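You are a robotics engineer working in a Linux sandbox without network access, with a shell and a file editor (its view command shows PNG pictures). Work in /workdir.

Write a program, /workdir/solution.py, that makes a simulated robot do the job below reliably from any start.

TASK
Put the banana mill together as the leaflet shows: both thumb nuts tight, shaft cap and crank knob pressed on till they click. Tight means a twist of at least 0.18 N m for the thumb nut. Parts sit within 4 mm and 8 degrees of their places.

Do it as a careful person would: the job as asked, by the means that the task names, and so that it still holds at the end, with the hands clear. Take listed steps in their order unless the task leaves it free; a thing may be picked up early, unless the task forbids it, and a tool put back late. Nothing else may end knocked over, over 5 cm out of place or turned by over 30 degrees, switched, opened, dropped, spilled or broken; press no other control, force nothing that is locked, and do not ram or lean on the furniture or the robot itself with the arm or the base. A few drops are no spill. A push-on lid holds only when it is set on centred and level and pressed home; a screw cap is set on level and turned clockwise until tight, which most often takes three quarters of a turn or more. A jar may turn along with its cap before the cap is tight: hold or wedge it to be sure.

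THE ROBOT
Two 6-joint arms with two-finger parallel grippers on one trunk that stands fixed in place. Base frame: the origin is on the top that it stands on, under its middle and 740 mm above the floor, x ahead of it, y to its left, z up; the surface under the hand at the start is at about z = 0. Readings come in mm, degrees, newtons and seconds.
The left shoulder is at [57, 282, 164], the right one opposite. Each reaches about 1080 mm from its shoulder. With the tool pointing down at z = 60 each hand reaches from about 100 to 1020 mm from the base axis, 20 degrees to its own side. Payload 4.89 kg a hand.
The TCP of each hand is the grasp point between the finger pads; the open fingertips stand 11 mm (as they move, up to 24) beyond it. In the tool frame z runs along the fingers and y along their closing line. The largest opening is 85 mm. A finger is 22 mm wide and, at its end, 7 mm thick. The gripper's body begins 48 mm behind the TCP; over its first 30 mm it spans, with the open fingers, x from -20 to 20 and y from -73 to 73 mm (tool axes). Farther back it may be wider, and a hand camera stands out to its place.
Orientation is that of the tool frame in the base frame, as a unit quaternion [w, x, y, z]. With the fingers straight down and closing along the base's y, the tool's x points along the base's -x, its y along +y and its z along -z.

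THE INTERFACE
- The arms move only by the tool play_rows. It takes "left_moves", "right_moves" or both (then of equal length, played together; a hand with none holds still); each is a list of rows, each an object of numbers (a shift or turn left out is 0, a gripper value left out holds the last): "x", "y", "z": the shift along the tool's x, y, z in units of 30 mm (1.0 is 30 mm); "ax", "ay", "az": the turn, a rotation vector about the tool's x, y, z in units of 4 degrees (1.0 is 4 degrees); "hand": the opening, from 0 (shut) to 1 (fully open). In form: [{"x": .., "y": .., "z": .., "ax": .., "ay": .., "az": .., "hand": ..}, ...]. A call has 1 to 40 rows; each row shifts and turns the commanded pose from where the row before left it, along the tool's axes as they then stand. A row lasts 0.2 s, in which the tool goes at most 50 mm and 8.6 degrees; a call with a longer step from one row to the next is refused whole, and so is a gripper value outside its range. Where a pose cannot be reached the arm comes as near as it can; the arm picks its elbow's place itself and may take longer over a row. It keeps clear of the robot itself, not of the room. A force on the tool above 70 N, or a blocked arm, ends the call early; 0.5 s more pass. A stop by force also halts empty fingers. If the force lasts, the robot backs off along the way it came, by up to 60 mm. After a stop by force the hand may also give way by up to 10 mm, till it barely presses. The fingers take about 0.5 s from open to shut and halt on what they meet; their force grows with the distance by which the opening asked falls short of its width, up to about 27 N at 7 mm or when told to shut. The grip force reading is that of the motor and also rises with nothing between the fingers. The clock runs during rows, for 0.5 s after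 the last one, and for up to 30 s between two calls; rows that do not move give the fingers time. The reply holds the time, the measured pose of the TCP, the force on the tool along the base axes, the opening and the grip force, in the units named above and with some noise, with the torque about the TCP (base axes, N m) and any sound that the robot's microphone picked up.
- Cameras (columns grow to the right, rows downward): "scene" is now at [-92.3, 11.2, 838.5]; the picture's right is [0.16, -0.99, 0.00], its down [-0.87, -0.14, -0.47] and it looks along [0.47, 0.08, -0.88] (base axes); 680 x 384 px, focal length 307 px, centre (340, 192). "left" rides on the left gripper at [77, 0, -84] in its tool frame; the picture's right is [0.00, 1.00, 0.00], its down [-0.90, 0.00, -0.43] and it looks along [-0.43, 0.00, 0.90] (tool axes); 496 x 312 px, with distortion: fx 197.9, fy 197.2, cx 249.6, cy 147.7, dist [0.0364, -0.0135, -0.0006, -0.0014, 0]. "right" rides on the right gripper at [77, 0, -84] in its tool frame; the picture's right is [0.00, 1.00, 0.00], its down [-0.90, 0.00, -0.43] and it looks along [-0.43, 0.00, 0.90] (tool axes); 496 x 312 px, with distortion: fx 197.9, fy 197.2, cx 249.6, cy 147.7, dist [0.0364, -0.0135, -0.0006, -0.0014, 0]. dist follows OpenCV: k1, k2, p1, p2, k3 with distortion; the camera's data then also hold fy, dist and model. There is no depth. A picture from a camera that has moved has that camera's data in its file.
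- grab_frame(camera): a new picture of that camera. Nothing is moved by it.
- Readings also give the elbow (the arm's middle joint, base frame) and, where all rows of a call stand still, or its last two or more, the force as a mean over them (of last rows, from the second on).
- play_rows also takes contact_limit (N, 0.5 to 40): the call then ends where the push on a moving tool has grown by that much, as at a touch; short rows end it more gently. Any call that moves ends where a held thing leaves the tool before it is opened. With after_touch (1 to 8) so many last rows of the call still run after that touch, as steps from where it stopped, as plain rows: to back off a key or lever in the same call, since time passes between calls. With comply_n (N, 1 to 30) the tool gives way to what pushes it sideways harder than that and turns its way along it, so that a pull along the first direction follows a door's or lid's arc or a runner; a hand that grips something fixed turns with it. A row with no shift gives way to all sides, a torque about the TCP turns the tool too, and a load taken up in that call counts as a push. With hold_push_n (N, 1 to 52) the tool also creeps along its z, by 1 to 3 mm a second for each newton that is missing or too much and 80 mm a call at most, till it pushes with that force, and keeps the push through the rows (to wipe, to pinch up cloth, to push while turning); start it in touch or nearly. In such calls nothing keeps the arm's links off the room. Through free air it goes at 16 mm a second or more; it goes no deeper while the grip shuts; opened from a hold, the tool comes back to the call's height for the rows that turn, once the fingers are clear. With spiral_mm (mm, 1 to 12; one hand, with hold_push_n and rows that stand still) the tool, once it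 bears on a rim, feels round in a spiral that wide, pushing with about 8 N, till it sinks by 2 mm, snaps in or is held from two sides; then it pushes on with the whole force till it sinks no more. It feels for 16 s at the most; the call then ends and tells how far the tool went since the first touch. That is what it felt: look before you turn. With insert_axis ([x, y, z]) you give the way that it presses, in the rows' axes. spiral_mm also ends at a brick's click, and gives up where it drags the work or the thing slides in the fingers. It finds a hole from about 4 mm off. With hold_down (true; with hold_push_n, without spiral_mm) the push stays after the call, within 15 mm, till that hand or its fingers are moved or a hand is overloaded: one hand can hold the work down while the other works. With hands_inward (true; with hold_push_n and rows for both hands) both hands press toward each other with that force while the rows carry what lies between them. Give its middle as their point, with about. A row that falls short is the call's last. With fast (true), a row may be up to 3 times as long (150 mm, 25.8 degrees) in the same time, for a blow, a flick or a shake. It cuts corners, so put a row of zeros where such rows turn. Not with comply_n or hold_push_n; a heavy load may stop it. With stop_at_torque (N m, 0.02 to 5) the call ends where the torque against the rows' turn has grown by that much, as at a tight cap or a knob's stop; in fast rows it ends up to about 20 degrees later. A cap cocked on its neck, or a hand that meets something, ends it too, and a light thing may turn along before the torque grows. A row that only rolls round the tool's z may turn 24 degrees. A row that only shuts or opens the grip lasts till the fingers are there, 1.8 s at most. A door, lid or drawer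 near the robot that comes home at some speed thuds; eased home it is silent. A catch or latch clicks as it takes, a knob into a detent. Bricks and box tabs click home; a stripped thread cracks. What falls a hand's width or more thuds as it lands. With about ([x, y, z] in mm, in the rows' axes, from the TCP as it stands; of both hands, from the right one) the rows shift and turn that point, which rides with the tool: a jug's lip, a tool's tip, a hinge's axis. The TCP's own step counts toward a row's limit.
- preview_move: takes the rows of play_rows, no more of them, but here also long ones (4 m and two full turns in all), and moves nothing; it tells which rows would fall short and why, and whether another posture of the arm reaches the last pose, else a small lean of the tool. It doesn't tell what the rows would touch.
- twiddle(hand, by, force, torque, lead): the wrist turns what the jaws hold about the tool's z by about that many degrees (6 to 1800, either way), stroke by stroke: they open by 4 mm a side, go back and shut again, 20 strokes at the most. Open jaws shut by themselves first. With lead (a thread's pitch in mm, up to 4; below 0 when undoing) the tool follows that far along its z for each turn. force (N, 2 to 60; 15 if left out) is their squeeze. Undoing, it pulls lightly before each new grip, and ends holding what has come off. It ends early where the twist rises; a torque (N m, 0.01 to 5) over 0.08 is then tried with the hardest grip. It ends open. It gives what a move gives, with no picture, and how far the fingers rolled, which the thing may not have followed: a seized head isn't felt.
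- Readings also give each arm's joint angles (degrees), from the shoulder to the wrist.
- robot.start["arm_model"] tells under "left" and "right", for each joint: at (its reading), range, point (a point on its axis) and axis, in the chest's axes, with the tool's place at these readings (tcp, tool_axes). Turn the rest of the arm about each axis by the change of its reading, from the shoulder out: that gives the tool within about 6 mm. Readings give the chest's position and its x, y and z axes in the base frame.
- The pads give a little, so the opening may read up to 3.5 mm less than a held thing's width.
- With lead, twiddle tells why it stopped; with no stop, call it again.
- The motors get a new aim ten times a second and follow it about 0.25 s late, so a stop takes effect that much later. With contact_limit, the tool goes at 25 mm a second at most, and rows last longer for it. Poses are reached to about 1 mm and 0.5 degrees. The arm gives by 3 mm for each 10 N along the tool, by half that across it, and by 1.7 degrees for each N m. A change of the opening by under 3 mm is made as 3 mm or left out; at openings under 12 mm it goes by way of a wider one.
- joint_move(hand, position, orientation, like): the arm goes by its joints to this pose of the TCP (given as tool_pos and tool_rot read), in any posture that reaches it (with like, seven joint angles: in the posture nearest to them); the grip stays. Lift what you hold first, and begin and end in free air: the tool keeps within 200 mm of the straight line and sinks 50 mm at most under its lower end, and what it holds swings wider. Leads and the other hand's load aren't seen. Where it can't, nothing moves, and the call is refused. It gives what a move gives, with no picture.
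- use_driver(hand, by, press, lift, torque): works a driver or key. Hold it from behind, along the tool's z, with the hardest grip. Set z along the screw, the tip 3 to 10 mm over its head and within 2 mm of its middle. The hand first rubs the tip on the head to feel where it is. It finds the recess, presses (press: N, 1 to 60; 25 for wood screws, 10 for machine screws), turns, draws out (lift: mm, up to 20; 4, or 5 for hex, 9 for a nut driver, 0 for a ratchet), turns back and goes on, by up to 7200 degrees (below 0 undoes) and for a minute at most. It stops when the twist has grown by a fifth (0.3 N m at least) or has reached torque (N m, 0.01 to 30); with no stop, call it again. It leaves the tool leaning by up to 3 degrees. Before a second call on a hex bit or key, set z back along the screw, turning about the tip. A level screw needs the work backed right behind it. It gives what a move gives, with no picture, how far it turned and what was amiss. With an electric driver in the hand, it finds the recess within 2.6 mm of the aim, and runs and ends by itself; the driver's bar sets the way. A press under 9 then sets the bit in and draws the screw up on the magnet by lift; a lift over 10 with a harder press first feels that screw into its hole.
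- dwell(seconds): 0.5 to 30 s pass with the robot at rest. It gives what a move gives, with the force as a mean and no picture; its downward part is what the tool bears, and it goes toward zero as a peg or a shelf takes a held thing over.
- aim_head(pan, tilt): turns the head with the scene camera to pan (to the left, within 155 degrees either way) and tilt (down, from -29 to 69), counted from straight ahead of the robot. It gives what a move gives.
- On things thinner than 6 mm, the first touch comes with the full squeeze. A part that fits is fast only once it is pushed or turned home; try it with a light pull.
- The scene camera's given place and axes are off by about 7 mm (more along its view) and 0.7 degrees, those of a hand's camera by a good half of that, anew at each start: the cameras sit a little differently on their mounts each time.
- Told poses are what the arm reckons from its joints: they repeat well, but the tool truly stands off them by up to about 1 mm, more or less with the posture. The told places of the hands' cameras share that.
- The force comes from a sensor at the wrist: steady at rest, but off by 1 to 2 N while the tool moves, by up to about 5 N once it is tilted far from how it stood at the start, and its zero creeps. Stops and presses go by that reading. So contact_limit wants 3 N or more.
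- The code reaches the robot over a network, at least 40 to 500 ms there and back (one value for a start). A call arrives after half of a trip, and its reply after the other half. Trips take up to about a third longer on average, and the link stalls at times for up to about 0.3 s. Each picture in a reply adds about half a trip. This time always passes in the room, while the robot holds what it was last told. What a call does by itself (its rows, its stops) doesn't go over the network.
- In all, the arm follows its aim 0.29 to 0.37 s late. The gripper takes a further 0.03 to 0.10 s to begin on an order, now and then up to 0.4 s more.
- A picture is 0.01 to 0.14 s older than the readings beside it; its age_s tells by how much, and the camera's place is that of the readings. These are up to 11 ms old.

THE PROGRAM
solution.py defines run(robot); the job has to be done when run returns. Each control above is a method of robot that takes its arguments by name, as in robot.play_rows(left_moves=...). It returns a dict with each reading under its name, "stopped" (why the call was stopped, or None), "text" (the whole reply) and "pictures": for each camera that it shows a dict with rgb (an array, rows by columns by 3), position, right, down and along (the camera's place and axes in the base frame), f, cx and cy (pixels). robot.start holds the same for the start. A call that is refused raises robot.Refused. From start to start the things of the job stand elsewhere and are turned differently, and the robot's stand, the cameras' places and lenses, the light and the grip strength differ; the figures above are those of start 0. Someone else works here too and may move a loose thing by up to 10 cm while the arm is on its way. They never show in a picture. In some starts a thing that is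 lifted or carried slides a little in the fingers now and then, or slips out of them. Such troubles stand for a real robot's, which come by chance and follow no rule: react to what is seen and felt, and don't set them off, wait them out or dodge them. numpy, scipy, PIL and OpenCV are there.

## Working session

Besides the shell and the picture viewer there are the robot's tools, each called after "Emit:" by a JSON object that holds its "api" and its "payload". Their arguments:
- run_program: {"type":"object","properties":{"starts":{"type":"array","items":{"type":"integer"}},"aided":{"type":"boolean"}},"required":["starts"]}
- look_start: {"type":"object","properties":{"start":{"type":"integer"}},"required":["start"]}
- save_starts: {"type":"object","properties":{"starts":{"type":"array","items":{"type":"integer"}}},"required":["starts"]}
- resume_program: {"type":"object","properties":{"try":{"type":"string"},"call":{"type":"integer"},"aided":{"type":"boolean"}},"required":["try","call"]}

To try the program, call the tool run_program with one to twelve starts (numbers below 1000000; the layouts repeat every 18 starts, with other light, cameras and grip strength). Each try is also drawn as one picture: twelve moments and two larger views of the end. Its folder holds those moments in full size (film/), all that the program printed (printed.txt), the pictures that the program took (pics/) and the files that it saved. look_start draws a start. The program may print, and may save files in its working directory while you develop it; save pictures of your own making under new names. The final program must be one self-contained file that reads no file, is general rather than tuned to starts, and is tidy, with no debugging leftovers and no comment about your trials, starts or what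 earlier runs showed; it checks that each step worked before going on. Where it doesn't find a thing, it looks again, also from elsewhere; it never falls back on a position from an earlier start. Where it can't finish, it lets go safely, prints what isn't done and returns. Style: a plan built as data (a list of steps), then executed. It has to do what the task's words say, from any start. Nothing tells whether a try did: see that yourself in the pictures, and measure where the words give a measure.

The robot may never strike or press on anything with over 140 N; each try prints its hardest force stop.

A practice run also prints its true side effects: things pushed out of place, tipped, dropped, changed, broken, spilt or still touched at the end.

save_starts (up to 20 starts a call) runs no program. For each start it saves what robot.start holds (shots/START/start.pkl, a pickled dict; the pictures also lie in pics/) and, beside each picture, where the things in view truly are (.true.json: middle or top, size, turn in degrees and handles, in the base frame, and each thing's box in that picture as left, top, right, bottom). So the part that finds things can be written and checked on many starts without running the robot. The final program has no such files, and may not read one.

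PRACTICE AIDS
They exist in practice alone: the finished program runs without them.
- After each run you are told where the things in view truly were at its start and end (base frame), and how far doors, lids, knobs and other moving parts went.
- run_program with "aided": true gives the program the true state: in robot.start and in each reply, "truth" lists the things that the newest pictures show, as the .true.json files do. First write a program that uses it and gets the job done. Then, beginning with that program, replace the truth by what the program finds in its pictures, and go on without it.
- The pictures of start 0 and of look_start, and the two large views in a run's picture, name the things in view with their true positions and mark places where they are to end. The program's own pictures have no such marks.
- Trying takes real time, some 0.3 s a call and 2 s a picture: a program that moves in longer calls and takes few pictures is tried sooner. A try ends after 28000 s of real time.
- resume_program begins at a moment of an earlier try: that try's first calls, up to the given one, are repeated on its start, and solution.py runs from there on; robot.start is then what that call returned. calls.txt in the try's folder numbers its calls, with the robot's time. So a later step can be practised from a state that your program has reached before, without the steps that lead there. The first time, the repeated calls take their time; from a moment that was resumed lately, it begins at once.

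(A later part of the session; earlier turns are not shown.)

```bash
cd /workdir/dev; cat src/60_arm* src/70_motion* src/75_grasps*
```

```text
# ---------------------------------------------------------------------------
# An arm's kinematics and the room that it takes.
# ---------------------------------------------------------------------------

def bead_chain(a, b, radius):
    """Spheres (x, y, z, radius) that fill a rod from a to b."""
    share = np.linspace(0, 1, 2 + int(np.linalg.norm(b - a) / radius))[:, None]
    return np.column_stack([a + share * (b - a), np.full(len(share), radius)])


def bead_gap(first, second):
    distance = np.linalg.norm(first[:, None, :3] - second[None, :, :3], axis=2)
    return (distance - first[:, None, 3] - second[None, :, 3]).min()


def box_gap(points, boxes):
    """The least distance from the points to the boxes; below 0 where a point is inside one."""
    if not len(points):
        return np.inf
    out = np.maximum(boxes[:, 0] - points[:, None], points[:, None] - boxes[:, 1])
    return (np.linalg.norm(np.maximum(out, 0), axis=2) + np.minimum(out.max(2), 0)).min()


def box_corners(boxes):
    return boxes[:, list(itertools.product((0, 1), repeat=3)), (0, 1, 2)].reshape(-1, 3)


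HAND_BEADS = np.array([(0, 0, -130, 42), (0, 0, -85, 44), (80, 0, -98, 28), (0, 48, -65, 32), (0, -48, -65, 32),
                       (0, 30, -10, 28), (0, -30, -10, 28)], float)
HEAD_POLE = np.concatenate([bead_chain(np.array([0, 0, 0.0]), np.array([0, 0, 760.0]), 35),
                            [(0, 0, 0, 65), (-50, 0, 830, 90)]])


class Arm:
    """A six-joint arm with its elbow up and its wrist ahead of its forearm."""

    def __init__(self, name, start):
        model = start['arm_model'][name]
        points = np.array(model['point']) + start['chest position']
        pitch, roll = unit(model['axis'][1]), unit(model['axis'][5])
        self.side = 1 if name == 'left' else -1
        self.foot = points[0]
        self.upper, self.fore = (np.linalg.norm(np.cross(points[j] - points[i], pitch)) for i, j in ((1, 3), (3, 4)))
        self.offset = abs((points[5] - points[0]) @ pitch)
        self.wrist = abs((points[6] - points[5]) @ roll)
        self.tool = np.linalg.norm(np.cross(np.array(model['tcp']) + start['chest position'] - points[5], roll))
        self.limits = np.delete(np.array(model['range']), 2, 0) + (4, -4)
        self.limits[4, 0] = 22
        self.limits[4, 1] = 158

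    def _plane(self, pan):
        c, s = np.cos(pan), np.sin(pan)
        return np.array([c, -self.side * s, 0]), np.array([-s, -self.side * c, 0])

    def _chain(self, joints):
        pan, lift, elbow, pitch, yaw, roll = np.radians(joints)
        out, inward = self._plane(pan)
        bend = self.foot + self.upper * (np.cos(lift) * Z + np.sin(lift) * out)
        end = bend + self.fore * (np.cos(lift + elbow) * Z + np.sin(lift + elbow) * out)
        lean = lift + elbow - pitch
        link = np.cos(lean) * out - np.sin(lean) * Z
        z = -np.sin(yaw) * (np.cos(lean) * Z + np.sin(lean) * out) + np.cos(yaw) * inward
        x = -np.cos(roll) * link + self.side * np.sin(roll) * np.cross(z, link)
        centre = end + self.offset * inward + self.wrist * link
        return pose(np.column_stack([x, np.cross(z, x), z]), centre + self.tool * z), inward, bend, end, centre, link

    def forward(self, joints):
        return self._chain(joints)[0]

    def solve(self, T):
        """The joint angles for a tool pose, or None."""
        z = T[:3, 2]
        centre = T[:3, 3] - self.tool * z - self.foot
        reach = np.hypot(*centre[:2])
        if reach < self.offset + 40:
            return None
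        pan = np.arctan2(-self.side * centre[1], centre[0]) - np.arcsin(self.offset / reach)
        out, inward = self._plane(pan)
        lean = np.arctan2(-z @ out, -z[2])
        link = np.cos(lean) * out - np.sin(lean) * Z
        end = centre - self.wrist * link
        span = np.hypot(end @ out, end[2])
        cosine = (span ** 2 - self.upper ** 2 - self.fore ** 2) / (2 * self.upper * self.fore)
        if abs(cosine) > 0.97:
            return None
        elbow = np.arccos(cosine)
        lift = np.arctan2(end @ out, end[2]) - np.arctan2(self.fore * np.sin(elbow), self.upper + self.fore * cosine)
        roll = np.arctan2(self.side * T[:3, 0] @ np.cross(z, link), -T[:3, 0] @ link)
        joints = np.degrees([pan, lift, elbow, lift + elbow - lean, np.arccos(z @ inward), roll])
        return joints if ((joints > self.limits[:, 0]) & (joints < self.limits[:, 1])).all() else None

    def beads(self, joints):
        """Spheres round the shoulder and upper arm, the forearm, the wrist and the hand."""
        T, inward, bend, end, centre, link = self._chain(joints)
        shoulder = [bead_chain(self.foot * (1, 1, 0), self.foot + 15 * Z, 68),
                    bead_chain(self.foot + 60 * inward, self.foot + 155 * inward, 66),
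                    bead_chain(self.foot + 138 * inward, bend + 138 * inward, 52)]
        fore = [bead_chain(bend + 155 * inward, bend, 64), bead_chain(bend + 7 * inward, end + 7 * inward, 42)]
        wrist = [bead_chain(end - 15 * inward, end + self.offset * inward, 45),
                 bead_chain(centre - (self.wrist + 20) * link, centre, 45),
                 bead_chain(centre - 20 * T[:3, 2], centre + 80 * T[:3, 2], 43)]
        hand = np.column_stack([apply(T, HAND_BEADS[:, :3]), HAND_BEADS[:, 3]])
        return np.concatenate(shoulder), np.concatenate(fore), np.concatenate(wrist), hand

    def self_gap(self, joints, others):
        """How clear the arm stays of itself and of the given spheres."""
        shoulder, fore, wrist, hand = self.beads(joints)
        return min(bead_gap(np.concatenate([wrist, hand]), shoulder), bead_gap(hand, fore),
                   bead_gap(np.concatenate([shoulder[3:], fore, wrist, hand]), others))


# ---------------------------------------------------------------------------
# Moving a hand, and looking with it.
# ---------------------------------------------------------------------------

class Trouble(Exception):
    """A step did not go as it should."""


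class Hand:
    """One hand: its arm, its camera and what it holds."""

    ROW_SHIFT, ROW_TURN = 42.0, 8.0
    TRAVEL_GAP, TRAVEL_HEIGHT, SELF_GAP, ARM_GAP = 18.0, 100.0, 36.0, 14.0
    SIGHT = unit((-0.28, 0, 1))    # a line of sight that passes the fingers, in the tool frame

    def __init__(self, cell, name):
        self.cell, self.name = cell, name
        self.arm = Arm(name, cell.robot.start)
        self.aim = self.pose       # where the rows so far have sent the tool
        self.mount = inverse(self.pose) @ told_pose(cell.robot.start['pictures'][name])
        self.rest = shift(400, 20 + self.arm.side * 450, 380) @ DOWN
        self.failures = []         # tool poses that were tried in vain
        self.load, self.grip, self.pinch = None, None, None    # the held thing, its pose in the tool frame, the hold

    def reading(self, key):
        return self.cell.readings[f'{self.name}_{key}']

    @property
    def pose(self):
        return pose(Rotation.from_quat(np.roll(self.reading('tool_rot'), -1)).as_matrix(), self.reading('tool_pos'))

    @property
    def width(self):
        return float(np.clip(self.reading('width'), 0, FULL_WIDTH))

    @property
    def joints(self):
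        return np.delete(np.array(self.reading('joint angles'), float), 2)

    @property
    def other(self):
        return self.cell.hands['right' if self.name == 'left' else 'left']

    # Playing rows.

    def play(self, poses, width=None, **options):
        """Go through the poses, one a row. Returns why the robot stopped, or None."""
        for first in range(0, len(poses), 40):
            rows, aim = [], self.aim
            for T in poses[first:first + 40]:
                step, aim = inverse(aim) @ T, T
                numbers = map(float, [*step[:3, 3] / 30, *spin_of(step) / 4])
                rows.append(dict(zip(('x', 'y', 'z', 'ax', 'ay', 'az'), numbers)))
            if width is not None:
                rows[0]['hand'] = float(np.clip(width / FULL_WIDTH, 0, 1))
            stopped = self.cell.call('play_rows', **{f'{self.name}_moves': rows}, **options)['stopped']
            self.aim = self.pose if stopped or 'hold_push_n' in options else aim
            self.check_load(stopped)
            if stopped:
                return stopped
        return None

    def check_load(self, stopped):
        if self.load is None:
            return
        thing = self.load
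        thing.pose = self.pose @ self.grip
        if self.width < 1.5 or 'left the tool' in (stopped or ''):
            self.load, thing.lost = None, True
            raise Trouble(f'the {thing.kind.name} slipped out of the fingers')

    @property
    def pace(self):
        return 1.0 if self.load is None else 0.5

    def straight(self, start, goal, step=np.inf):
        distance, angle = gap(start, goal)
        rows = max(distance / step, distance / self.ROW_SHIFT / self.pace, angle / self.ROW_TURN / self.pace)
        count = max(1, int(np.ceil(rows)))
        return [between(start, goal, (i + 1) / count) for i in range(count)]

    def line(self, goal, step=20.0, width=None):
        stopped = self.play(self.straight(self.aim, goal, step) + [goal], width)
        if stopped:
            raise Trouble(f'the {self.name} hand was stopped: {stopped}')

    def feel_toward(self, goal, limit, step=3.0):
        """Go straight toward the goal till the push on the tool has grown by the limit."""
        return self.play(self.straight(self.aim, goal, step), contact_limit=limit)

    def push_down(self, force, poses=None, **options):
        down = [float(v) for v in -self.aim[2, :3]]
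        self.play(poses or [self.aim] * 5, hold_push_n=force, insert_axis=down, **options)

    def settle(self, goal):
        """Nudge the tool till it reads the goal pose."""
        for _ in range(3):
            distance, angle = gap(self.pose, goal)
            if distance < 0.75 and angle < 0.45:
                return
            self.aim = self.pose
            self.line(goal)

    def set_width(self, width):
        self.play([self.aim] * 3, width)

    # Finding a free way.

    def boxes(self, width=None):
        """The hand's boxes at its opening and at the given one, and a box round what it holds."""
        boxes = [hand_boxes(self.width)] + [hand_boxes(width) for _ in range(width is not None)]
        if self.load is not None:
            corners = apply(self.grip, self.load.shape.corners)
            boxes.append([(corners.min(0), corners.max(0))])
        return np.concatenate(boxes)

    def obstacles(self, other_rests=False):
        other = self.other
        joints = other.arm.solve(other.rest) if other_rests else other.joints
        return np.concatenate([HEAD_POLE, *other.arm.beads(joints)])

    def slack(self, T, room, obstacles):
        """By how much the arm at a pose stays clearer of the robot and of the room than it has to."""
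        joints = self.arm.solve(T)
        if joints is None:
            return -np.inf
        return min(self.arm.self_gap(joints, obstacles) - self.SELF_GAP,
                   room.bead_gap(np.concatenate(self.arm.beads(joints)[1:3])) - self.ARM_GAP)

    def dislike(self, T):
        """The cost of trying a pose like those that have failed."""
        return 25 * sum(distance < 15 and angle < 20 for distance, angle in (gap(T, U) for U in self.failures))

    def sweep(self, start, end):
        """Poses for the rows of a move from one set of joint angles to another."""
        fine = [self.arm.forward(start + share * (end - start)) for share in np.linspace(0, 1, 9)]
        steps = np.array([gap(a, b) for a, b in zip(fine, fine[1:])]) / (self.ROW_SHIFT, self.ROW_TURN)
        count = int(np.ceil(8 * steps.max() / self.pace + 1e-6))
        return [self.arm.forward(start + (i + 1) / count * (end - start)) for i in range(count)]

    def routes(self, start, goal):
        """The poses of ways from start to goal: the direct one first, then ever higher ones."""
        for height, back in [(0, 0), *itertools.product((130, 150, 180, 230, 300, 380, 460), (0, 50, 120))]:
            ends = [T @ shift(z=-back) for T in (start, goal)]
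            tops = [moved(T, Z * max(0, height - T[2, 3])) for T in ends]
            joints = [self.arm.solve(T) for T in tops]
            if joints[0] is not None and joints[1] is not None:
                legs = [self.straight(a, b) if gap(a, b)[0] > 0.5 else []
                        for a, b in ((start, ends[0]), (ends[0], tops[0]), (tops[1], ends[1]), (ends[1], goal))]
                yield legs[0] + legs[1] + self.sweep(*joints) + legs[2] + legs[3]

    def route(self, goal, room, width=None):
        """The poses of a free way to the goal, or None. Near its ends it may be as tight as they are."""
        obstacles, boxes = self.obstacles(), self.boxes(width)
        least = np.clip(self.slack(self.aim, room, obstacles) - 2, -30, 0)

        def margins(T):
            lowest = apply(T, box_corners(boxes))[:, 2].min()
            return np.array([room.box_gap(T, boxes) - self.TRAVEL_GAP, lowest - self.TRAVEL_HEIGHT])

        ends = [(T, margins(T) - 1) for T in (self.aim, goal)]

        def is_free(T):
            allowed = [margin + 0.15 * np.linalg.norm(T[:3, 3] - end[:3, 3]) for end, margin in ends]
            return (margins(T) > np.minimum(0, np.minimum(*allowed))).all()

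        for tighter in (0, 8):
            for poses in self.routes(self.aim, goal):
                halves = [between(a, b, 0.5) for a, b in zip([self.aim] + poses, poses)]
                if all(map(is_free, poses + halves)) and all(self.slack(T, room, obstacles) > least - tighter
                                                             for T in poses):
                    return poses
        return None

    def travel(self, goal, width=None):
        poses = self.route(goal, self.cell.room(self.load), width)
        if poses is None:
            raise Trouble(f'the {self.name} hand has no free way')
        stopped = self.play(poses + [goal], width)
        distance, angle = gap(self.pose, goal)
        if stopped or distance > 6 or angle > 3:
            self.aim = self.pose
            self.failures.append(goal)
            raise Trouble(f'the {self.name} hand did not arrive ({stopped or "out of reach"})')

    def clear_of(self, T, away, least=0, width=None):
        """The nearest pose on a straight way from T at which the hand has room to travel."""
        room, boxes = self.cell.room(self.load), self.boxes(width)
        poses = (moved(T, distance * away) for distance in range(int(least), 200, 10))
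        return next((U for U in poses if room.box_gap(U, boxes) > self.TRAVEL_GAP), moved(T, 200 * away))

    def approach(self, goal, away, width=None):
        """Travel to the goal, with the last stretch straight in from the given direction."""
        self.travel(self.clear_of(goal, away, 0, width), width)
        if gap(self.aim, goal)[0] > 1:
            self.line(goal)

    def carry(self, goal):
        """Bring the held thing to the goal from above, low over the table for as much of the way as is free."""
        room, boxes = self.cell.room(self.load), self.boxes()
        back = (self.aim[:3, 3] - goal[:3, 3]) * (1, 1, 0)
        low = moved(goal, (self.TRAVEL_HEIGHT + 2 - apply(goal, box_corners(boxes))[:, 2].min()) * Z)
        for distance in range(80, int(np.linalg.norm(back)) - 30, 20):
            beside = moved(low, distance * unit(back))
            if room.box_gap(beside, boxes) > self.TRAVEL_GAP and self.slack(beside, room, self.obstacles()) > 0:
                if self.route(beside, room) is not None:
                    self.travel(beside)
                break
        self.approach(goal, Z)

    def withdraw(self, away, least=50):
        self.line(self.clear_of(self.aim, away, least))
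        if gap(self.pose, self.aim)[0] > 2:
            self.aim = self.pose

    def park(self):
        if gap(self.pose, self.rest)[0] > 10:
            self.travel(self.rest, FULL_WIDTH)

    # Looking.

    def look(self):
        picture = self.cell.call('grab_frame', camera=self.name)['pictures'][self.name]
        return View(picture, self.pose @ self.mount, *self.cell.robot_outline(self))

    def outlook(self, spot, radius, distance, slant, earlier, screens):
        """A free tool pose that shows the room round a spot well, from another side than the earlier views."""
        room, obstacles, boxes = self.cell.room(), self.obstacles(), hand_boxes(FULL_WIDTH)
        points = spot + np.column_stack([circle(radius * 0.7, 12), np.full(12, 3)])
        other = [Screen(boxes_shape(self.other.boxes()), self.other.pose)]
        options = []
        for farther, yaw, tilt in itertools.product((0, 40, 90, 150), range(0, 360, 30), range(-45, 31, 15)):
            T = turn(Z, yaw) @ turn(Y, -tilt) @ DOWN
            sight = T[:3, :3] @ self.SIGHT
            T = moved(T, spot - (distance + farther) * sight - T[:3, :3] @ self.mount[:3, 3])
            joints = self.arm.solve(T)
            if joints is not None:
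                alike = sum(max(0, 65 - angle_between(sight, spot - view.eye))
                            + 0.3 * max(0, 70 - gap(view.camera, T @ self.mount)[1]) for view in earlier)
                options.append((0.6 * abs(angle_between(sight, -Z) - slant) + 0.25 * farther + alike
                                + 0.08 * abs(joints - self.joints).max(), T))

        def further(T):
            if room.box_gap(T, boxes) < self.TRAVEL_GAP or self.slack(T, room, obstacles) < 8:
                return np.inf
            beads = np.concatenate(self.arm.beads(self.arm.solve(T))[:2])
            shown = in_sight(apply(T, self.mount[:3, 3]), points, screens + other, beads).mean()
            return 120 * (1 - shown) + self.dislike(T)

        while options:
            T = cheapest(options, further)[1]
            if T is None or self.route(T, room, FULL_WIDTH) is not None:
                return T
            options = [option for option in options if option[1] is not T]
        return None

    def look_at(self, spot, radius, distance, slants, screens=(), earlier=()):
        """Views of a spot, one for each slant from the vertical, as far as the hand can take them."""
        views = []
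        for slant in slants:
            T = self.outlook(spot, radius, distance, slant, [*earlier, *views], list(screens))
            if T is not None:
                self.travel(T, FULL_WIDTH)
                views.append(self.look())
        return views

    def calibrate(self, views, base):
        """Find how the camera truly sits from its views of the base and of the fingers. Returns the base's pose."""
        tools = [view.camera @ inverse(self.mount) for view in views]
        fingers = copy.copy(views[-1])
        fingers.screens, strips = (), strips_shape(self.width)

        def mount(x):
            return nudge(x[6:], shift(*self.mount[:3, 3])) @ self.mount

        def of_base(x):
            T = nudge(x, shift(*base.pose[:3, 3])) @ base.pose
            return [(view, base.shape, view.camera @ inverse(tool @ mount(x)) @ T, ())
                    for view, tool in zip(views, tools)]

        def of_both(x):
            return of_base(x) + [(fingers, strips, fingers.camera @ inverse(mount(x)), ())] * 2

        spreads = (10, 10, 0.7, 0.2, 0.2, 5, 5, 5, 7, 1, 1, 1)
        x = align(of_both, spreads, (4, 2, 2), align(of_base, spreads, (9, 6, 4, 2)))
        self.mount = mount(x)
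        for view, tool in zip(views, tools):
            view.camera = tool @ self.mount
        return levelled(nudge(x, shift(*base.pose[:3, 3])) @ base.pose)


# ---------------------------------------------------------------------------
# Choosing how to hold a thing, so that it can be both picked up and put down.
# ---------------------------------------------------------------------------

LEAST_MARGIN = 8.0    # by which the fingers open wider than what they take


@dataclass
class Move:
    hand: Hand
    pinch: Pinch
    grip: np.ndarray     # the thing's pose in the tool frame
    start: np.ndarray    # its poses before and after, each chosen among those that look the same
    goal: np.ndarray
    cost: float


@functools.lru_cache(None)
def grips(kind):
    """The ways to hold a kind of thing, as (cost, pinch, the thing's pose in the tool frame)."""
    found = []
    for pinch, flip, tilt, short, aside in itertools.product(
            kind.pinches, (0, 180) if kind.period else (0,), range(-180, 180, 15), (0, 1.5, 3), (0, 4, -4, 8, -8)):
        bite = pinch.bite - short
        tool = turn(Z, flip) @ turn(Y, tilt) @ DOWN @ shift(aside, 0, bite - fingertip(pinch.width))
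        grip = inverse(pinch.frame @ tool)
        points = apply(grip, kind.shape.cloud)
        shut, ajar = hand_boxes(pinch.width + 1), hand_boxes(pinch.width + LEAST_MARGIN)
        if bite >= 3 and box_gap(points, shut[PADS]) > 0 and box_gap(points, np.delete(shut, PADS, 0)) > 3:
            tight = max(0, 2.5 - box_gap(points, ajar[PADS]))
            found.append((2.5 * short + 0.7 * abs(aside) + 3 * (not pinch.fits) + 8 * tight, pinch, grip))
    return sorted(found, key=lambda option: option[0])


def least_gap(room, T, away, width):
    """How clear the hand stays on a straight way out from T."""
    boxes, least = hand_boxes(width), np.inf
    for distance in range(0, 181, 20):
        here = room.box_gap(moved(T, distance * away), boxes)
        least = min(least, here)
        if not 0 < here < 25:
            break
    return least


def opening(room, T, width):
    """The widest handy opening for taking or leaving something of this width at T."""
    tightest = min(4, least_gap(room, T, -T[:3, 2], width + LEAST_MARGIN))
    return next(width + margin for margin in (18, 13, LEAST_MARGIN)
                if least_gap(room, T, -T[:3, 2], width + margin) >= tightest)


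def stance(hand, tools, width, room, bound=np.inf):
    """The cost and the index of the best of these tool poses for taking or leaving something of this width."""
    obstacles, options = hand.obstacles(other_rests=True), []
    for i, T in enumerate(tools):
        tilt = angle_between(T[:3, 2], -Z)
        joints = hand.arm.solve(T) if tilt < 62 else None
        if joints is not None:
            yaw, roll = abs(joints[4] - 90), abs(joints[5])
            strain = 0.01 * roll + 0.2 * max(0, roll - 130) + 0.2 * max(0, yaw - 35)
            options.append((0.3 * tilt + strain + 0.03 * max(0, 100 - T[1, 3] * hand.arm.side), i))

    def further(i):
        T = tools[i]
        space = least_gap(room, T, Z, width)
        if space > 0.8:
            space = min(space, least_gap(room, T, -T[:3, 2], width + LEAST_MARGIN))
        ways = (T, T @ shift(z=-90), moved(T, 110 * Z))
        if space <= 0.8 or any(hand.slack(U, room, obstacles) < 0 for U in ways):
            return np.inf
        return 1.5 * max(0, 5 - space) + hand.dislike(T)

    return cheapest(options, further, bound)


def plan_move(hands, thing, goals, room, fitting):
    """The best way to bring a thing to one of the goals, or None."""
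    starts = [thing.pose @ S for S in thing.kind.symmetries()]
    best, bound = None, np.inf
    for cost, pinch, grip in grips(thing.kind):
        if cost >= bound - 2:
            break
        for hand in hands if pinch.fits or not fitting else ():
            taking, i = stance(hand, np.array(starts) @ inverse(grip), pinch.width, room, bound - cost)
            if i is not None:
                leaving, j = stance(hand, np.array(goals) @ inverse(grip), pinch.width, room, bound - cost - taking)
                if j is not None:
                    bound = cost + taking + leaving
                    best = Move(hand, pinch, grip, starts[i], goals[j], bound)
    return best


def lying_poses(kind, spot):
    """For each way in which a kind of thing can be left, the most upright first, its poses on a spot."""
    ways = [[down] for down in sorted(kind.rests, key=lambda down: unit(down)[2])]
    if kind.tipping:
        ways.insert(1, [apply(turn(axis, kind.tipping), -Z) for axis in (X, -X, Y, -Y)])
    for downs in ways:
        attitudes = [spin(swing(down, -Z)) @ shift(*-kind.shape.middle) for down in downs]
        resting = [moved(T, -apply(T, kind.shape.corners)[:, 2].min() * Z) for T in attitudes]
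        yield [shift(*spot) @ turn(Z, yaw) @ T for T in resting for yaw in range(0, 360, 15)]
```

```bash
cd /workdir/dev; cat src/80_cell* src/90_plan*
```

```text
# ---------------------------------------------------------------------------
# The robot at its table: the skills that the plan calls on.
# ---------------------------------------------------------------------------

class Cell:
    def __init__(self, robot):
        self.robot, self.readings, self.sounds = robot, dict(robot.start), []
        self.hands = {name: Hand(self, name) for name in ('left', 'right')}
        self.world, self.explored = None, False

    def call(self, control, **arguments):
        try:
            reply = getattr(self.robot, control)(**arguments)
        except self.robot.Refused as refusal:
            raise Trouble(f'{control} was refused: {refusal}') from None
        self.readings.update(reply)
        self.sounds.append(str(reply.get('heard', '')))
        return reply

    def room(self, *without):
        """What the hands must keep clear of: till the table is explored, all that could stand on it."""
        if self.world is None:
            return Room(np.zeros((0, 3)), lambda points: np.clip(0.8 * points[:, 0] - 263, 185, 275),
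                        lambda points: np.inf)
        room = self.world.room(*without)
        if not self.explored:
            room.floor = lambda points: 185 if self.world.base.pose is None else 95
        return room

    def robot_outline(self, viewer=None):
        """The screens and the spheres by which the robot itself can block a view."""
        screens, beads = [], []
        for hand in self.hands.values():
            boxes = hand_boxes(hand.width)[:9 if hand is viewer else None]
            screens.append(Screen(boxes_shape(boxes + [[-1], [1]]), hand.pose))
            beads += hand.arm.beads(hand.joints)[:2 if hand is viewer else 3]
        return screens, np.concatenate(beads)

    def take_turn(self, hand):
        hand.other.park()
        return hand

    def hand_near(self, spot):
        return self.hands['left' if spot[1] > 100 else 'right']

    # Finding things.

    def explore(self):
        """Find the board, calibrate both hand cameras on the base and find every part."""
        for hand in sorted(self.hands.values(), key=lambda hand: -hand.arm.side * hand.pose[1, 3]):
            hand.park()
        world = self.world = World(self.find_board(), [(0, 0)] + [hand.arm.foot[:2] for hand in self.hands.values()])
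        self.explored, views = False, []
        for hand in self.hands.values():
            own = self.survey(hand, 320)
            if world.base.pose is None:
                world.base.pose = world.find(world.base, own)
            if world.base.pose is None:
                own += self.survey(hand, 400, 30)
                world.base.pose = world.find(world.base, own)
            if world.base.pose is None:
                raise Trouble('the base of the mill is not to be seen')
            world.base.pose = world.base.nearest(world.base.pose, world.board)
            own += hand.look_at(apply(world.base.pose, 15 * Z), 90, 250, (15, 35, 35, 35))
            world.base.pose = hand.calibrate(own, world.base)
            views += own
        world.board = fit(BOARD, world.board, views, (15, 15, 0.01, 0.01, 0.01, 2), reaches=(9, 5, 2))
        world.find_parts(views)
        self.explored = True

    def find_board(self):
        for pan, tilt in ((8, 60), (-10, 55), (25, 55)):
            self.call('aim_head', pan=pan, tilt=tilt)
            picture = self.call('grab_frame', camera='scene')['pictures']['scene']
            board = find_board(View(picture, told_pose(picture), *self.robot_outline()))
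            if board is not None:
                return levelled(board, 0)
        raise Trouble('the board is not to be seen')

    def survey(self, hand, distance, slant=10):
        """Views of a hand's half of the board and of the table round it."""
        self.take_turn(hand)
        corners = np.array([(320, 70, 0), (320, -150, 0), (110, -170, 0), (110, 70, 0)]) * (-hand.arm.side, 1, 1)
        spots = apply(self.world.board, corners)
        return [view for spot in spots for view in hand.look_at(spot, 120, distance, [slant])]

    def seek(self, thing):
        """Look for a thing round the place where it last was, then all over the table."""
        last = None if thing.pose is None else thing.middle * (1, 1, 0) + BOARD_TOP * Z
        thing.pose, thing.seat, thing.lost = None, None, False

        def looks():
            if last is not None:
                yield self.take_turn(self.hand_near(last)).look_at(last, 130, 260, (10, 30, 30), self.world.screens())
            for distance, slant in ((300, 10), (260, 35)):
                yield [view for hand in self.hands.values() for view in self.survey(hand, distance, slant)]

        for views in looks():
            thing.pose = self.world.find(thing, views)
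            if thing.pose is not None:
                return
        raise Trouble(f'a {thing.kind.name} is not to be seen')

    def close_views(self, hand, thing, earlier=()):
        radius = thing.shape.radius
        self.take_turn(hand)
        return hand.look_at(thing.middle, radius, 135 + radius, (30, 30), self.world.screens(thing), earlier)

    def examine(self, hand, thing):
        """Look closely at a thing from two sides and renew its pose. Returns the views."""
        views = self.close_views(hand, thing)
        if thing.seat is None:
            score, T = self.world.search(thing, thing.middle, 10, views)
        else:
            self.track_mill(views)
            score, T = self.world.search_over_seat(thing, 70, views)
        if score < (LIKELY if thing.seat is None else PART_SEEN):
            thing.lost = True
            raise Trouble(f'the {thing.kind.name} is not where it was')
        thing.pose = T
        return views

    def track_mill(self, views):
        """Renew the mill's pose from views of it, and take any slight lean that they show out of their cameras."""
        world, base = self.world, self.world.base
        support, motion = world.sight_mill(views)
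        if support < MILL_SEEN:
            score, T = world.search(base, base.middle, 130, views)
            if score > LIKELY:
                world.move_mill(levelled(base.nearest(T, base.pose)))
                support, motion = world.sight_mill(views)
        if support < MILL_SEEN:
            raise Trouble('the mill is not to be made out')
        seen = motion @ base.pose
        world.move_mill(levelled(seen))
        for view in views:
            view.camera = base.pose @ inverse(seen) @ view.camera

    # Taking and leaving things.

    def plan(self, thing, goals, fitting, hands=None):
        return plan_move(hands or list(self.hands.values()), thing, goals, self.world.room(thing), fitting)

    def plan_lay_down(self, thing, hands=None):
        """The best way to lay a thing on a free spot, as upright as one hold allows."""
        for goals in lying_poses(thing.kind, self.world.free_spots(thing.middle)[0]):
            move = self.plan(thing, goals, False, hands)
            if move is not None:
                return move
        return None

    def pick(self, thing, move, views):
        hand, width, world = self.take_turn(move.hand), move.pinch.width, self.world
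        T = move.start @ inverse(move.grip)
        hand.approach(T @ shift(z=-55), -T[:3, 2], opening(world.room(thing), T, width))
        view, screens = hand.look(), world.screens(thing)
        thing.pose = fit(thing.shape, move.start, [view, *views], (3, 3, 0.2, 0.2, 0.2, 3), screens)
        if likeness(thing.kind, thing.pose, [view], screens)[0] < UNLIKE:
            raise Trouble(f'the {thing.kind.name} has moved')
        T = thing.pose @ inverse(move.grip)
        hand.line(T @ shift(z=-40))
        if hand.feel_toward(T, 6, 5) and gap(hand.pose, T)[0] > 3:
            hand.failures.append(T)
            raise Trouble(f'the fingers met something on their way to the {thing.kind.name}')
        hand.settle(T)
        miss = (inverse(hand.pose) @ T)[:3, 3] * (1, 0, 1)
        hand.set_width(0)
        if not -4 < hand.width - width < 2.5:
            hand.set_width(width + 13)
            hand.failures.append(T)
            raise Trouble(f'the fingers did not close on the {thing.kind.name} as they should')
        hand.load, hand.grip, hand.pinch = thing, shift(*miss) @ move.grip, move.pinch
        thing.seat = None
        hand.withdraw(Z, 30)

    def release(self, hand):
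        thing, hand.load = hand.load, None
        hand.set_width(opening(self.world.room(thing), hand.aim, hand.pinch.width))
        hand.withdraw(-hand.aim[:3, 2], 60)

    def lay_down(self, hand, goal):
        T = goal @ inverse(hand.grip)
        hand.approach(moved(T, 15 * Z), Z)
        hand.feel_toward(moved(T, -4 * Z), 4, 2)
        self.release(hand)

    def let_go(self):
        """Lay down whatever is held, and bring both hands into the open."""
        for hand in self.hands.values():
            if self.room(hand.load).box_gap(hand.pose, hand.boxes()) < hand.TRAVEL_GAP and self.explored:
                hand.withdraw(Z if hand.load else -hand.aim[:3, 2], 10)
            if hand.load is not None:
                for goals in lying_poses(hand.load.kind, self.world.free_spots(hand.load.middle)[0]):
                    i = stance(hand, np.array(goals) @ inverse(hand.grip), hand.pinch.width, self.room(hand.load))[1]
                    if i is not None:
                        self.lay_down(self.take_turn(hand), goals[i])
                        break

    # Fitting parts.

    def carrier(self, step):
        return next(thing for thing in self.world.mill() if thing.kind.name == step.carrier)

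    def seat_frame(self, step):
        """The mill's frame, moved along with the play of the part that carries a step's seat."""
        mill, carrier = self.world.base.pose, self.carrier(step)
        if carrier.seat is None:
            return mill
        followed = carrier.pose @ inverse(carrier.seat)
        return levelled(followed if step.keyed else pose(mill[:3, :3], followed[:3, 3]))

    def seats(self, step):
        frame = self.seat_frame(step)
        return [frame @ moved(S, step.seat) for S in KINDS[step.kind].symmetries()]

    def examine_carrier(self, step):
        """Look closely how the part that carries a step's seat is turned."""
        carrier = self.carrier(step)
        views = self.close_views(self.hand_near(carrier.middle), carrier)
        self.track_mill(views)
        self.world.sight_play(carrier, views, wrap(np.arange(0, carrier.kind.period, 8), carrier.kind.period), 4)

    def choose(self, step):
        """Of the loose things of a step's kind, the one that is best to take."""
        things = [thing for thing in self.world.things if thing.kind.name == step.kind and thing.seat is None]
        known = [thing for thing in things if thing in self.world.known()]
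        if len(known) < 2:
            return (known or things)[0]
        moves = [self.plan(thing, self.seats(step), True) for thing in known]
        return known[np.argmin([move.cost if move else np.inf for move in moves])]

    def fetch(self, step, thing):
        """Pick a thing up so that it can be fitted, by way of a free spot if need be. Returns the move."""
        for _ in range(4):
            move = self.plan(thing, self.seats(step), True) or self.plan_lay_down(thing)
            hand = move.hand if move else self.hand_near(thing.middle)
            views = self.examine(hand, thing)
            move = self.plan(thing, self.seats(step), True, [hand]) or self.plan(thing, self.seats(step), True)
            if move is not None:
                self.pick(thing, move, views)
                return move
            move = self.plan_lay_down(thing)
            if move is None:
                break
            self.pick(thing, move, views)
            self.lay_down(move.hand, move.goal)
        raise Trouble(f'there is no way to take hold of the {thing.kind.name}')

    def sight_grip(self, hand, view, doubtful):
        """Renew the pose of the held thing if the view shows that it has slid in the fingers."""
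        thing, closing = hand.load, hand.pose[:3, 1]
        down = unit(closing * closing[2] - Z)
        frame = pose(np.column_stack([np.cross(closing, down), closing, down]), (thing.pose @ hand.pinch.frame)[:3, 3])
        slid = self.world.search_in_fingers(thing, frame, view)
        before, after = (likeness(thing.kind, T, [view], self.world.screens(thing))[0] for T in (thing.pose, slid))
        if after > before + (0.03 if doubtful else 0.12):
            thing.pose, hand.grip = slid, inverse(hand.pose) @ slid
        if max(before, after) < UNLIKE:
            raise Trouble(f'the {thing.kind.name} does not lie in the fingers as it should')

    def take_aim(self, hand, step, seat, doubtful):
        """From above the seat, measure the mill and the held thing. Returns the tool pose that seats it."""
        view = hand.look()
        self.track_mill([view])
        if self.carrier(step) is not self.world.base:
            self.world.sight_play(self.carrier(step), [view])
        goal = self.seat_frame(step) @ seat
        self.sight_grip(hand, view, doubtful)
        if not hand.load.kind.period:
            axis = hand.load.pose[:3, 2]
            upright = spin(swing(axis, Z * np.sign(axis[2]))) @ hand.load.pose
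            goal = pose(upright[:3, :3], goal[:3, 3])
        return moved(goal @ inverse(hand.grip), step.proud * Z)

    def clicked(self):
        return any('snap' in sound or 'click' in sound for sound in self.sounds)

    def lower(self, hand, step, home):
        """Lower the held thing from over its seat, feeling for the way in. Returns how far it stays over it."""
        def height():
            return 0 if self.clicked() else hand.pose[2, 3] - home[2, 3]

        def go_down(limit):
            hand.feel_toward(moved(hand.aim, -(height() + 7) * Z), limit)

        def spiral():
            hand.push_down(8, spiral_mm=4 if height() > step.entry - 6 else 2.5)

        def wriggle():
            if step.keyed and hand.load.kind.period:
                angles = [*range(0, 15, 3), *range(15, -15, -3), *range(-15, 1, 3)]
                hand.push_down(7, [turned(hand.aim, angle * Z, hand.load.pose[:3, 3]) for angle in angles])

        hand.line(moved(home, (step.entry + 4) * Z))
        hand.settle(hand.aim)
        go_down(4)
        for way_in in (lambda: None, spiral, wriggle, spiral):
            if height() > SEAT_TOLERANCE:
                way_in()
            if height() > SEAT_TOLERANCE:
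                go_down(8)
        return height()

    def fit_in(self, step, thing, move):
        """Carry a held thing to its seat and leave it there."""
        hand, seat = move.hand, inverse(self.seat_frame(step)) @ move.goal
        hand.carry(moved(move.goal @ inverse(hand.grip), (step.proud + step.entry + 16) * Z))
        for doubtful in (False,) if step.keyed else (False, True):
            home = self.take_aim(hand, step, seat, doubtful)
            height = self.lower(hand, step, home)
            lowest = -4 - 0.1 * np.linalg.norm(hand.pinch.frame[:2, 3])
            if lowest < height < np.clip(step.entry - 8, SEAT_TOLERANCE, 6):
                thing.seat = turn(Z, self.true_up(hand, step)) @ seat if step.keyed else seat
                self.release(hand)
                return
            hand.feel_toward(moved(hand.aim, (step.entry + 16 - height) * Z), 12, 5)
        raise Trouble(f'the {thing.kind.name} does not go down onto its seat')

    def true_up(self, hand, step):
        """Swing a held thing round the shaft, and its carrier with it, till the crank points along the mill.

        Returns the angle by which it still stands off.
        """
        mill, carrier = self.world.base.pose, self.carrier(step)

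        def angle():
            return heading(apply(inverse(mill) @ hand.load.pose, (CRANK_ARM - step.seat[0]) * X))

        before = angle()
        if abs(before) > 2.5:
            turns = np.linspace(0, -before, 2 + int(abs(before) / 4))
            poses = [turned(hand.aim, share * Z, mill[:3, 3]) for share in turns]
            room, obstacles = self.room(hand.load), hand.obstacles()
            poses = list(itertools.takewhile(lambda T: hand.slack(T, room, obstacles) > -8, poses))
            hand.play(poses + poses[-1:], contact_limit=10)
            carrier.pose = turned(carrier.pose, (angle() - before) * Z, mill[:3, 3])
        return angle()

    def is_seated(self, hand, thing, proud):
        """Look from three sides whether a thing sits on its seat, or at most so proud of it."""
        views = [self.take_turn(hand).look()]
        views += self.close_views(hand, thing, views)
        self.track_mill(views)
        support, T = self.world.search_over_seat(thing, 24, views)
        if support < PART_SEEN:
            return False
        proper = self.world.base.pose @ thing.seat
        thing.pose = pose((turn(Z, spin_of(T @ inverse(proper))[2]) @ proper)[:3, :3], T[:3, 3])
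        return T[2, 3] - proper[2, 3] < proud + SEAT_TOLERANCE

    def upright_stance(self, hand, point, width, thing):
        """The pose in which the fingertips stand straight down at a point, with the wrist near its middle."""
        tools = [shift(*point) @ turn(Z, yaw) @ DOWN @ shift(z=-fingertip(width)) for yaw in range(0, 360, 15)]
        i = stance(hand, tools, width, self.world.room(thing))[1]
        if i is None:
            raise Trouble(f'the hand cannot get at the {thing.kind.name}')
        return tools[i]

    def twirl(self, hand, thing, turns):
        """Turn a nut on its post by each of these angles, till something stops it. Returns what did."""
        width, stopped = thing.kind.pinches[0].width, None
        T = self.upright_stance(hand, apply(self.world.base.pose @ thing.seat, 6.5 * Z), width, thing)
        hand.approach(T, Z, width + 13)
        for angle in turns:
            hand.line(pose(hand.aim[:3, :3], T[:3, 3]))
            hand.settle(hand.aim)
            stopped = self.call('twiddle', hand=hand.name, by=angle, force=20, torque=NUT_TORQUE * (1 + (angle < 0)),
                                lead=NUT_PITCH * (1 if angle > 0 else -1))['stopped']
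            hand.aim = hand.pose
            if stopped:
                break
        hand.set_width(width + 13)
        hand.withdraw(Z, 60)
        return stopped or 'it keeps turning'

    def screw(self, hand, thing):
        """Turn a nut that sits on its post down till it is tight."""
        stopped = self.twirl(hand, thing, [1800] * 6)
        if 'torque asked' not in stopped:
            raise Trouble(f'the nut did not come tight ({stopped})')
        if not self.is_seated(hand, thing, 0):
            self.twirl(hand, thing, [-720])
            raise Trouble('the nut came tight before it was down')

    def press(self, hand, thing):
        """Press a thing home with the shut fingers, ever harder, till it clicks."""
        if self.clicked():
            return
        T = self.upright_stance(hand, apply(thing.pose, thing.shape.corners[:, 2].max() * Z), 0, thing)
        hand.approach(moved(T, 12 * Z), Z, 0)
        hand.settle(hand.aim)
        if hand.feel_toward(moved(T, -6 * Z), 4, 2):
            for force in (10, 18, 26, 34, 42, 50):
                if not self.clicked():
                    hand.push_down(force)
        hand.withdraw(Z, 70)
        hand.set_width(FULL_WIDTH)
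        if not self.clicked():
            raise Trouble(f'the {thing.kind.name} did not click')
        if not self.is_seated(hand, thing, 0):
            raise Trouble(f'the {thing.kind.name} is not down on its seat')

    def recover(self, step, thing):
        """Find a thing that is not where it was thought to be; it may have fallen onto its seat."""
        if thing.pose is not None and thing.seat is None:
            seat = min(self.seats(step), key=lambda T: gap(T, thing.pose)[1])
            if np.linalg.norm((seat - thing.pose)[:2, 3]) < 15:
                thing.pose, thing.seat, thing.lost = seat, inverse(self.world.base.pose) @ seat, False
                return
        self.seek(thing)

    def perform(self, step):
        """Fit one part and make it fast, starting over from where things stand after any trouble."""
        thing, hand, self.sounds = self.choose(step), self.hand_near(self.world.base.middle), []
        for _ in range(ATTEMPTS):
            try:
                self.let_go()
                if thing not in self.world.known():
                    self.recover(step, thing)
                if thing.seat is None or not self.is_seated(hand, thing, step.proud):
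                    if step.keyed:
                        self.examine_carrier(step)
                    move = self.fetch(step, thing)
                    hand, self.sounds = move.hand, []
                    self.fit_in(step, thing, move)
                    if not self.is_seated(hand, thing, step.proud):
                        raise Trouble(f'the {step.kind} does not sit on its seat')
                if step.finish is not None:
                    step.finish(self, hand, thing)
                return
            except Trouble as trouble:
                print(f'{step.name}: {trouble}')
        raise Trouble('too many attempts')




# ---------------------------------------------------------------------------
# The plan: the leaflet's steps, in its order.
# ---------------------------------------------------------------------------

ATTEMPTS = 10
SEAT_TOLERANCE = 3.0
NUT_TORQUE, NUT_PITCH = 0.28, 1.25


@dataclass
class Step:
    name: str
    kind: str
    seat: tuple              # where the part's origin belongs, in the mill's frame
    entry: float             # how far it goes down from its first possible touch
    carrier: str = 'base'    # the part that it goes onto or into
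    keyed: bool = False      # its place turns with that part
    proud: float = 0.0       # how far it stands over its seat till it is made fast
    finish: object = None    # the skill that makes it fast


PLAN = [
    Step('cup into the ring', 'cup', (0, 0, 15.8), 5),
    Step('hopper over the posts', 'hopper', (0, 0, 60.3), 69),
    Step('sieve into the hopper', 'sieve', (0, 0, 87.3), 37, 'hopper'),
    Step('paddle onto the pin', 'paddle', (0, 0, 90.3), 22, 'sieve'),
    Step('left sleeve', 'sleeve', (-POST_X, 0, 89.3), 65),
    Step('right sleeve', 'sleeve', (POST_X, 0, 89.3), 65),
    Step('bridge over the posts', 'bridge', (0, 0, 132), 33),
    Step('left thumb nut', 'nut', (-POST_X, 0, 140), 6, proud=8, finish=Cell.screw),
    Step('right thumb nut', 'nut', (POST_X, 0, 140), 6, proud=8, finish=Cell.screw),
    Step('crank onto the shaft', 'crank', (0, 0, 140), 25, 'paddle', keyed=True),
    Step('shaft cap', 'cap', (0, 0, 155.3), 7, 'crank', proud=1.5, finish=Cell.press),
    Step('crank knob', 'knob', (CRANK_ARM, 0, 149.8), 13, 'crank', keyed=True, proud=1.5, finish=Cell.press),
]


def run(robot):
    cell, left = Cell(robot), list(PLAN)
    try:
        cell.explore()
        while left:
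            cell.perform(left[0])
            print(f'{left.pop(0).name}: done')
    except Trouble as trouble:
        print(f'Giving up: {trouble}. Not done: {", ".join(step.name for step in left)}.')
    try:
        cell.let_go()
        for hand in cell.hands.values():
            hand.park()
    except Trouble as trouble:
        print(f'The hands could not be parked: {trouble}.')
```

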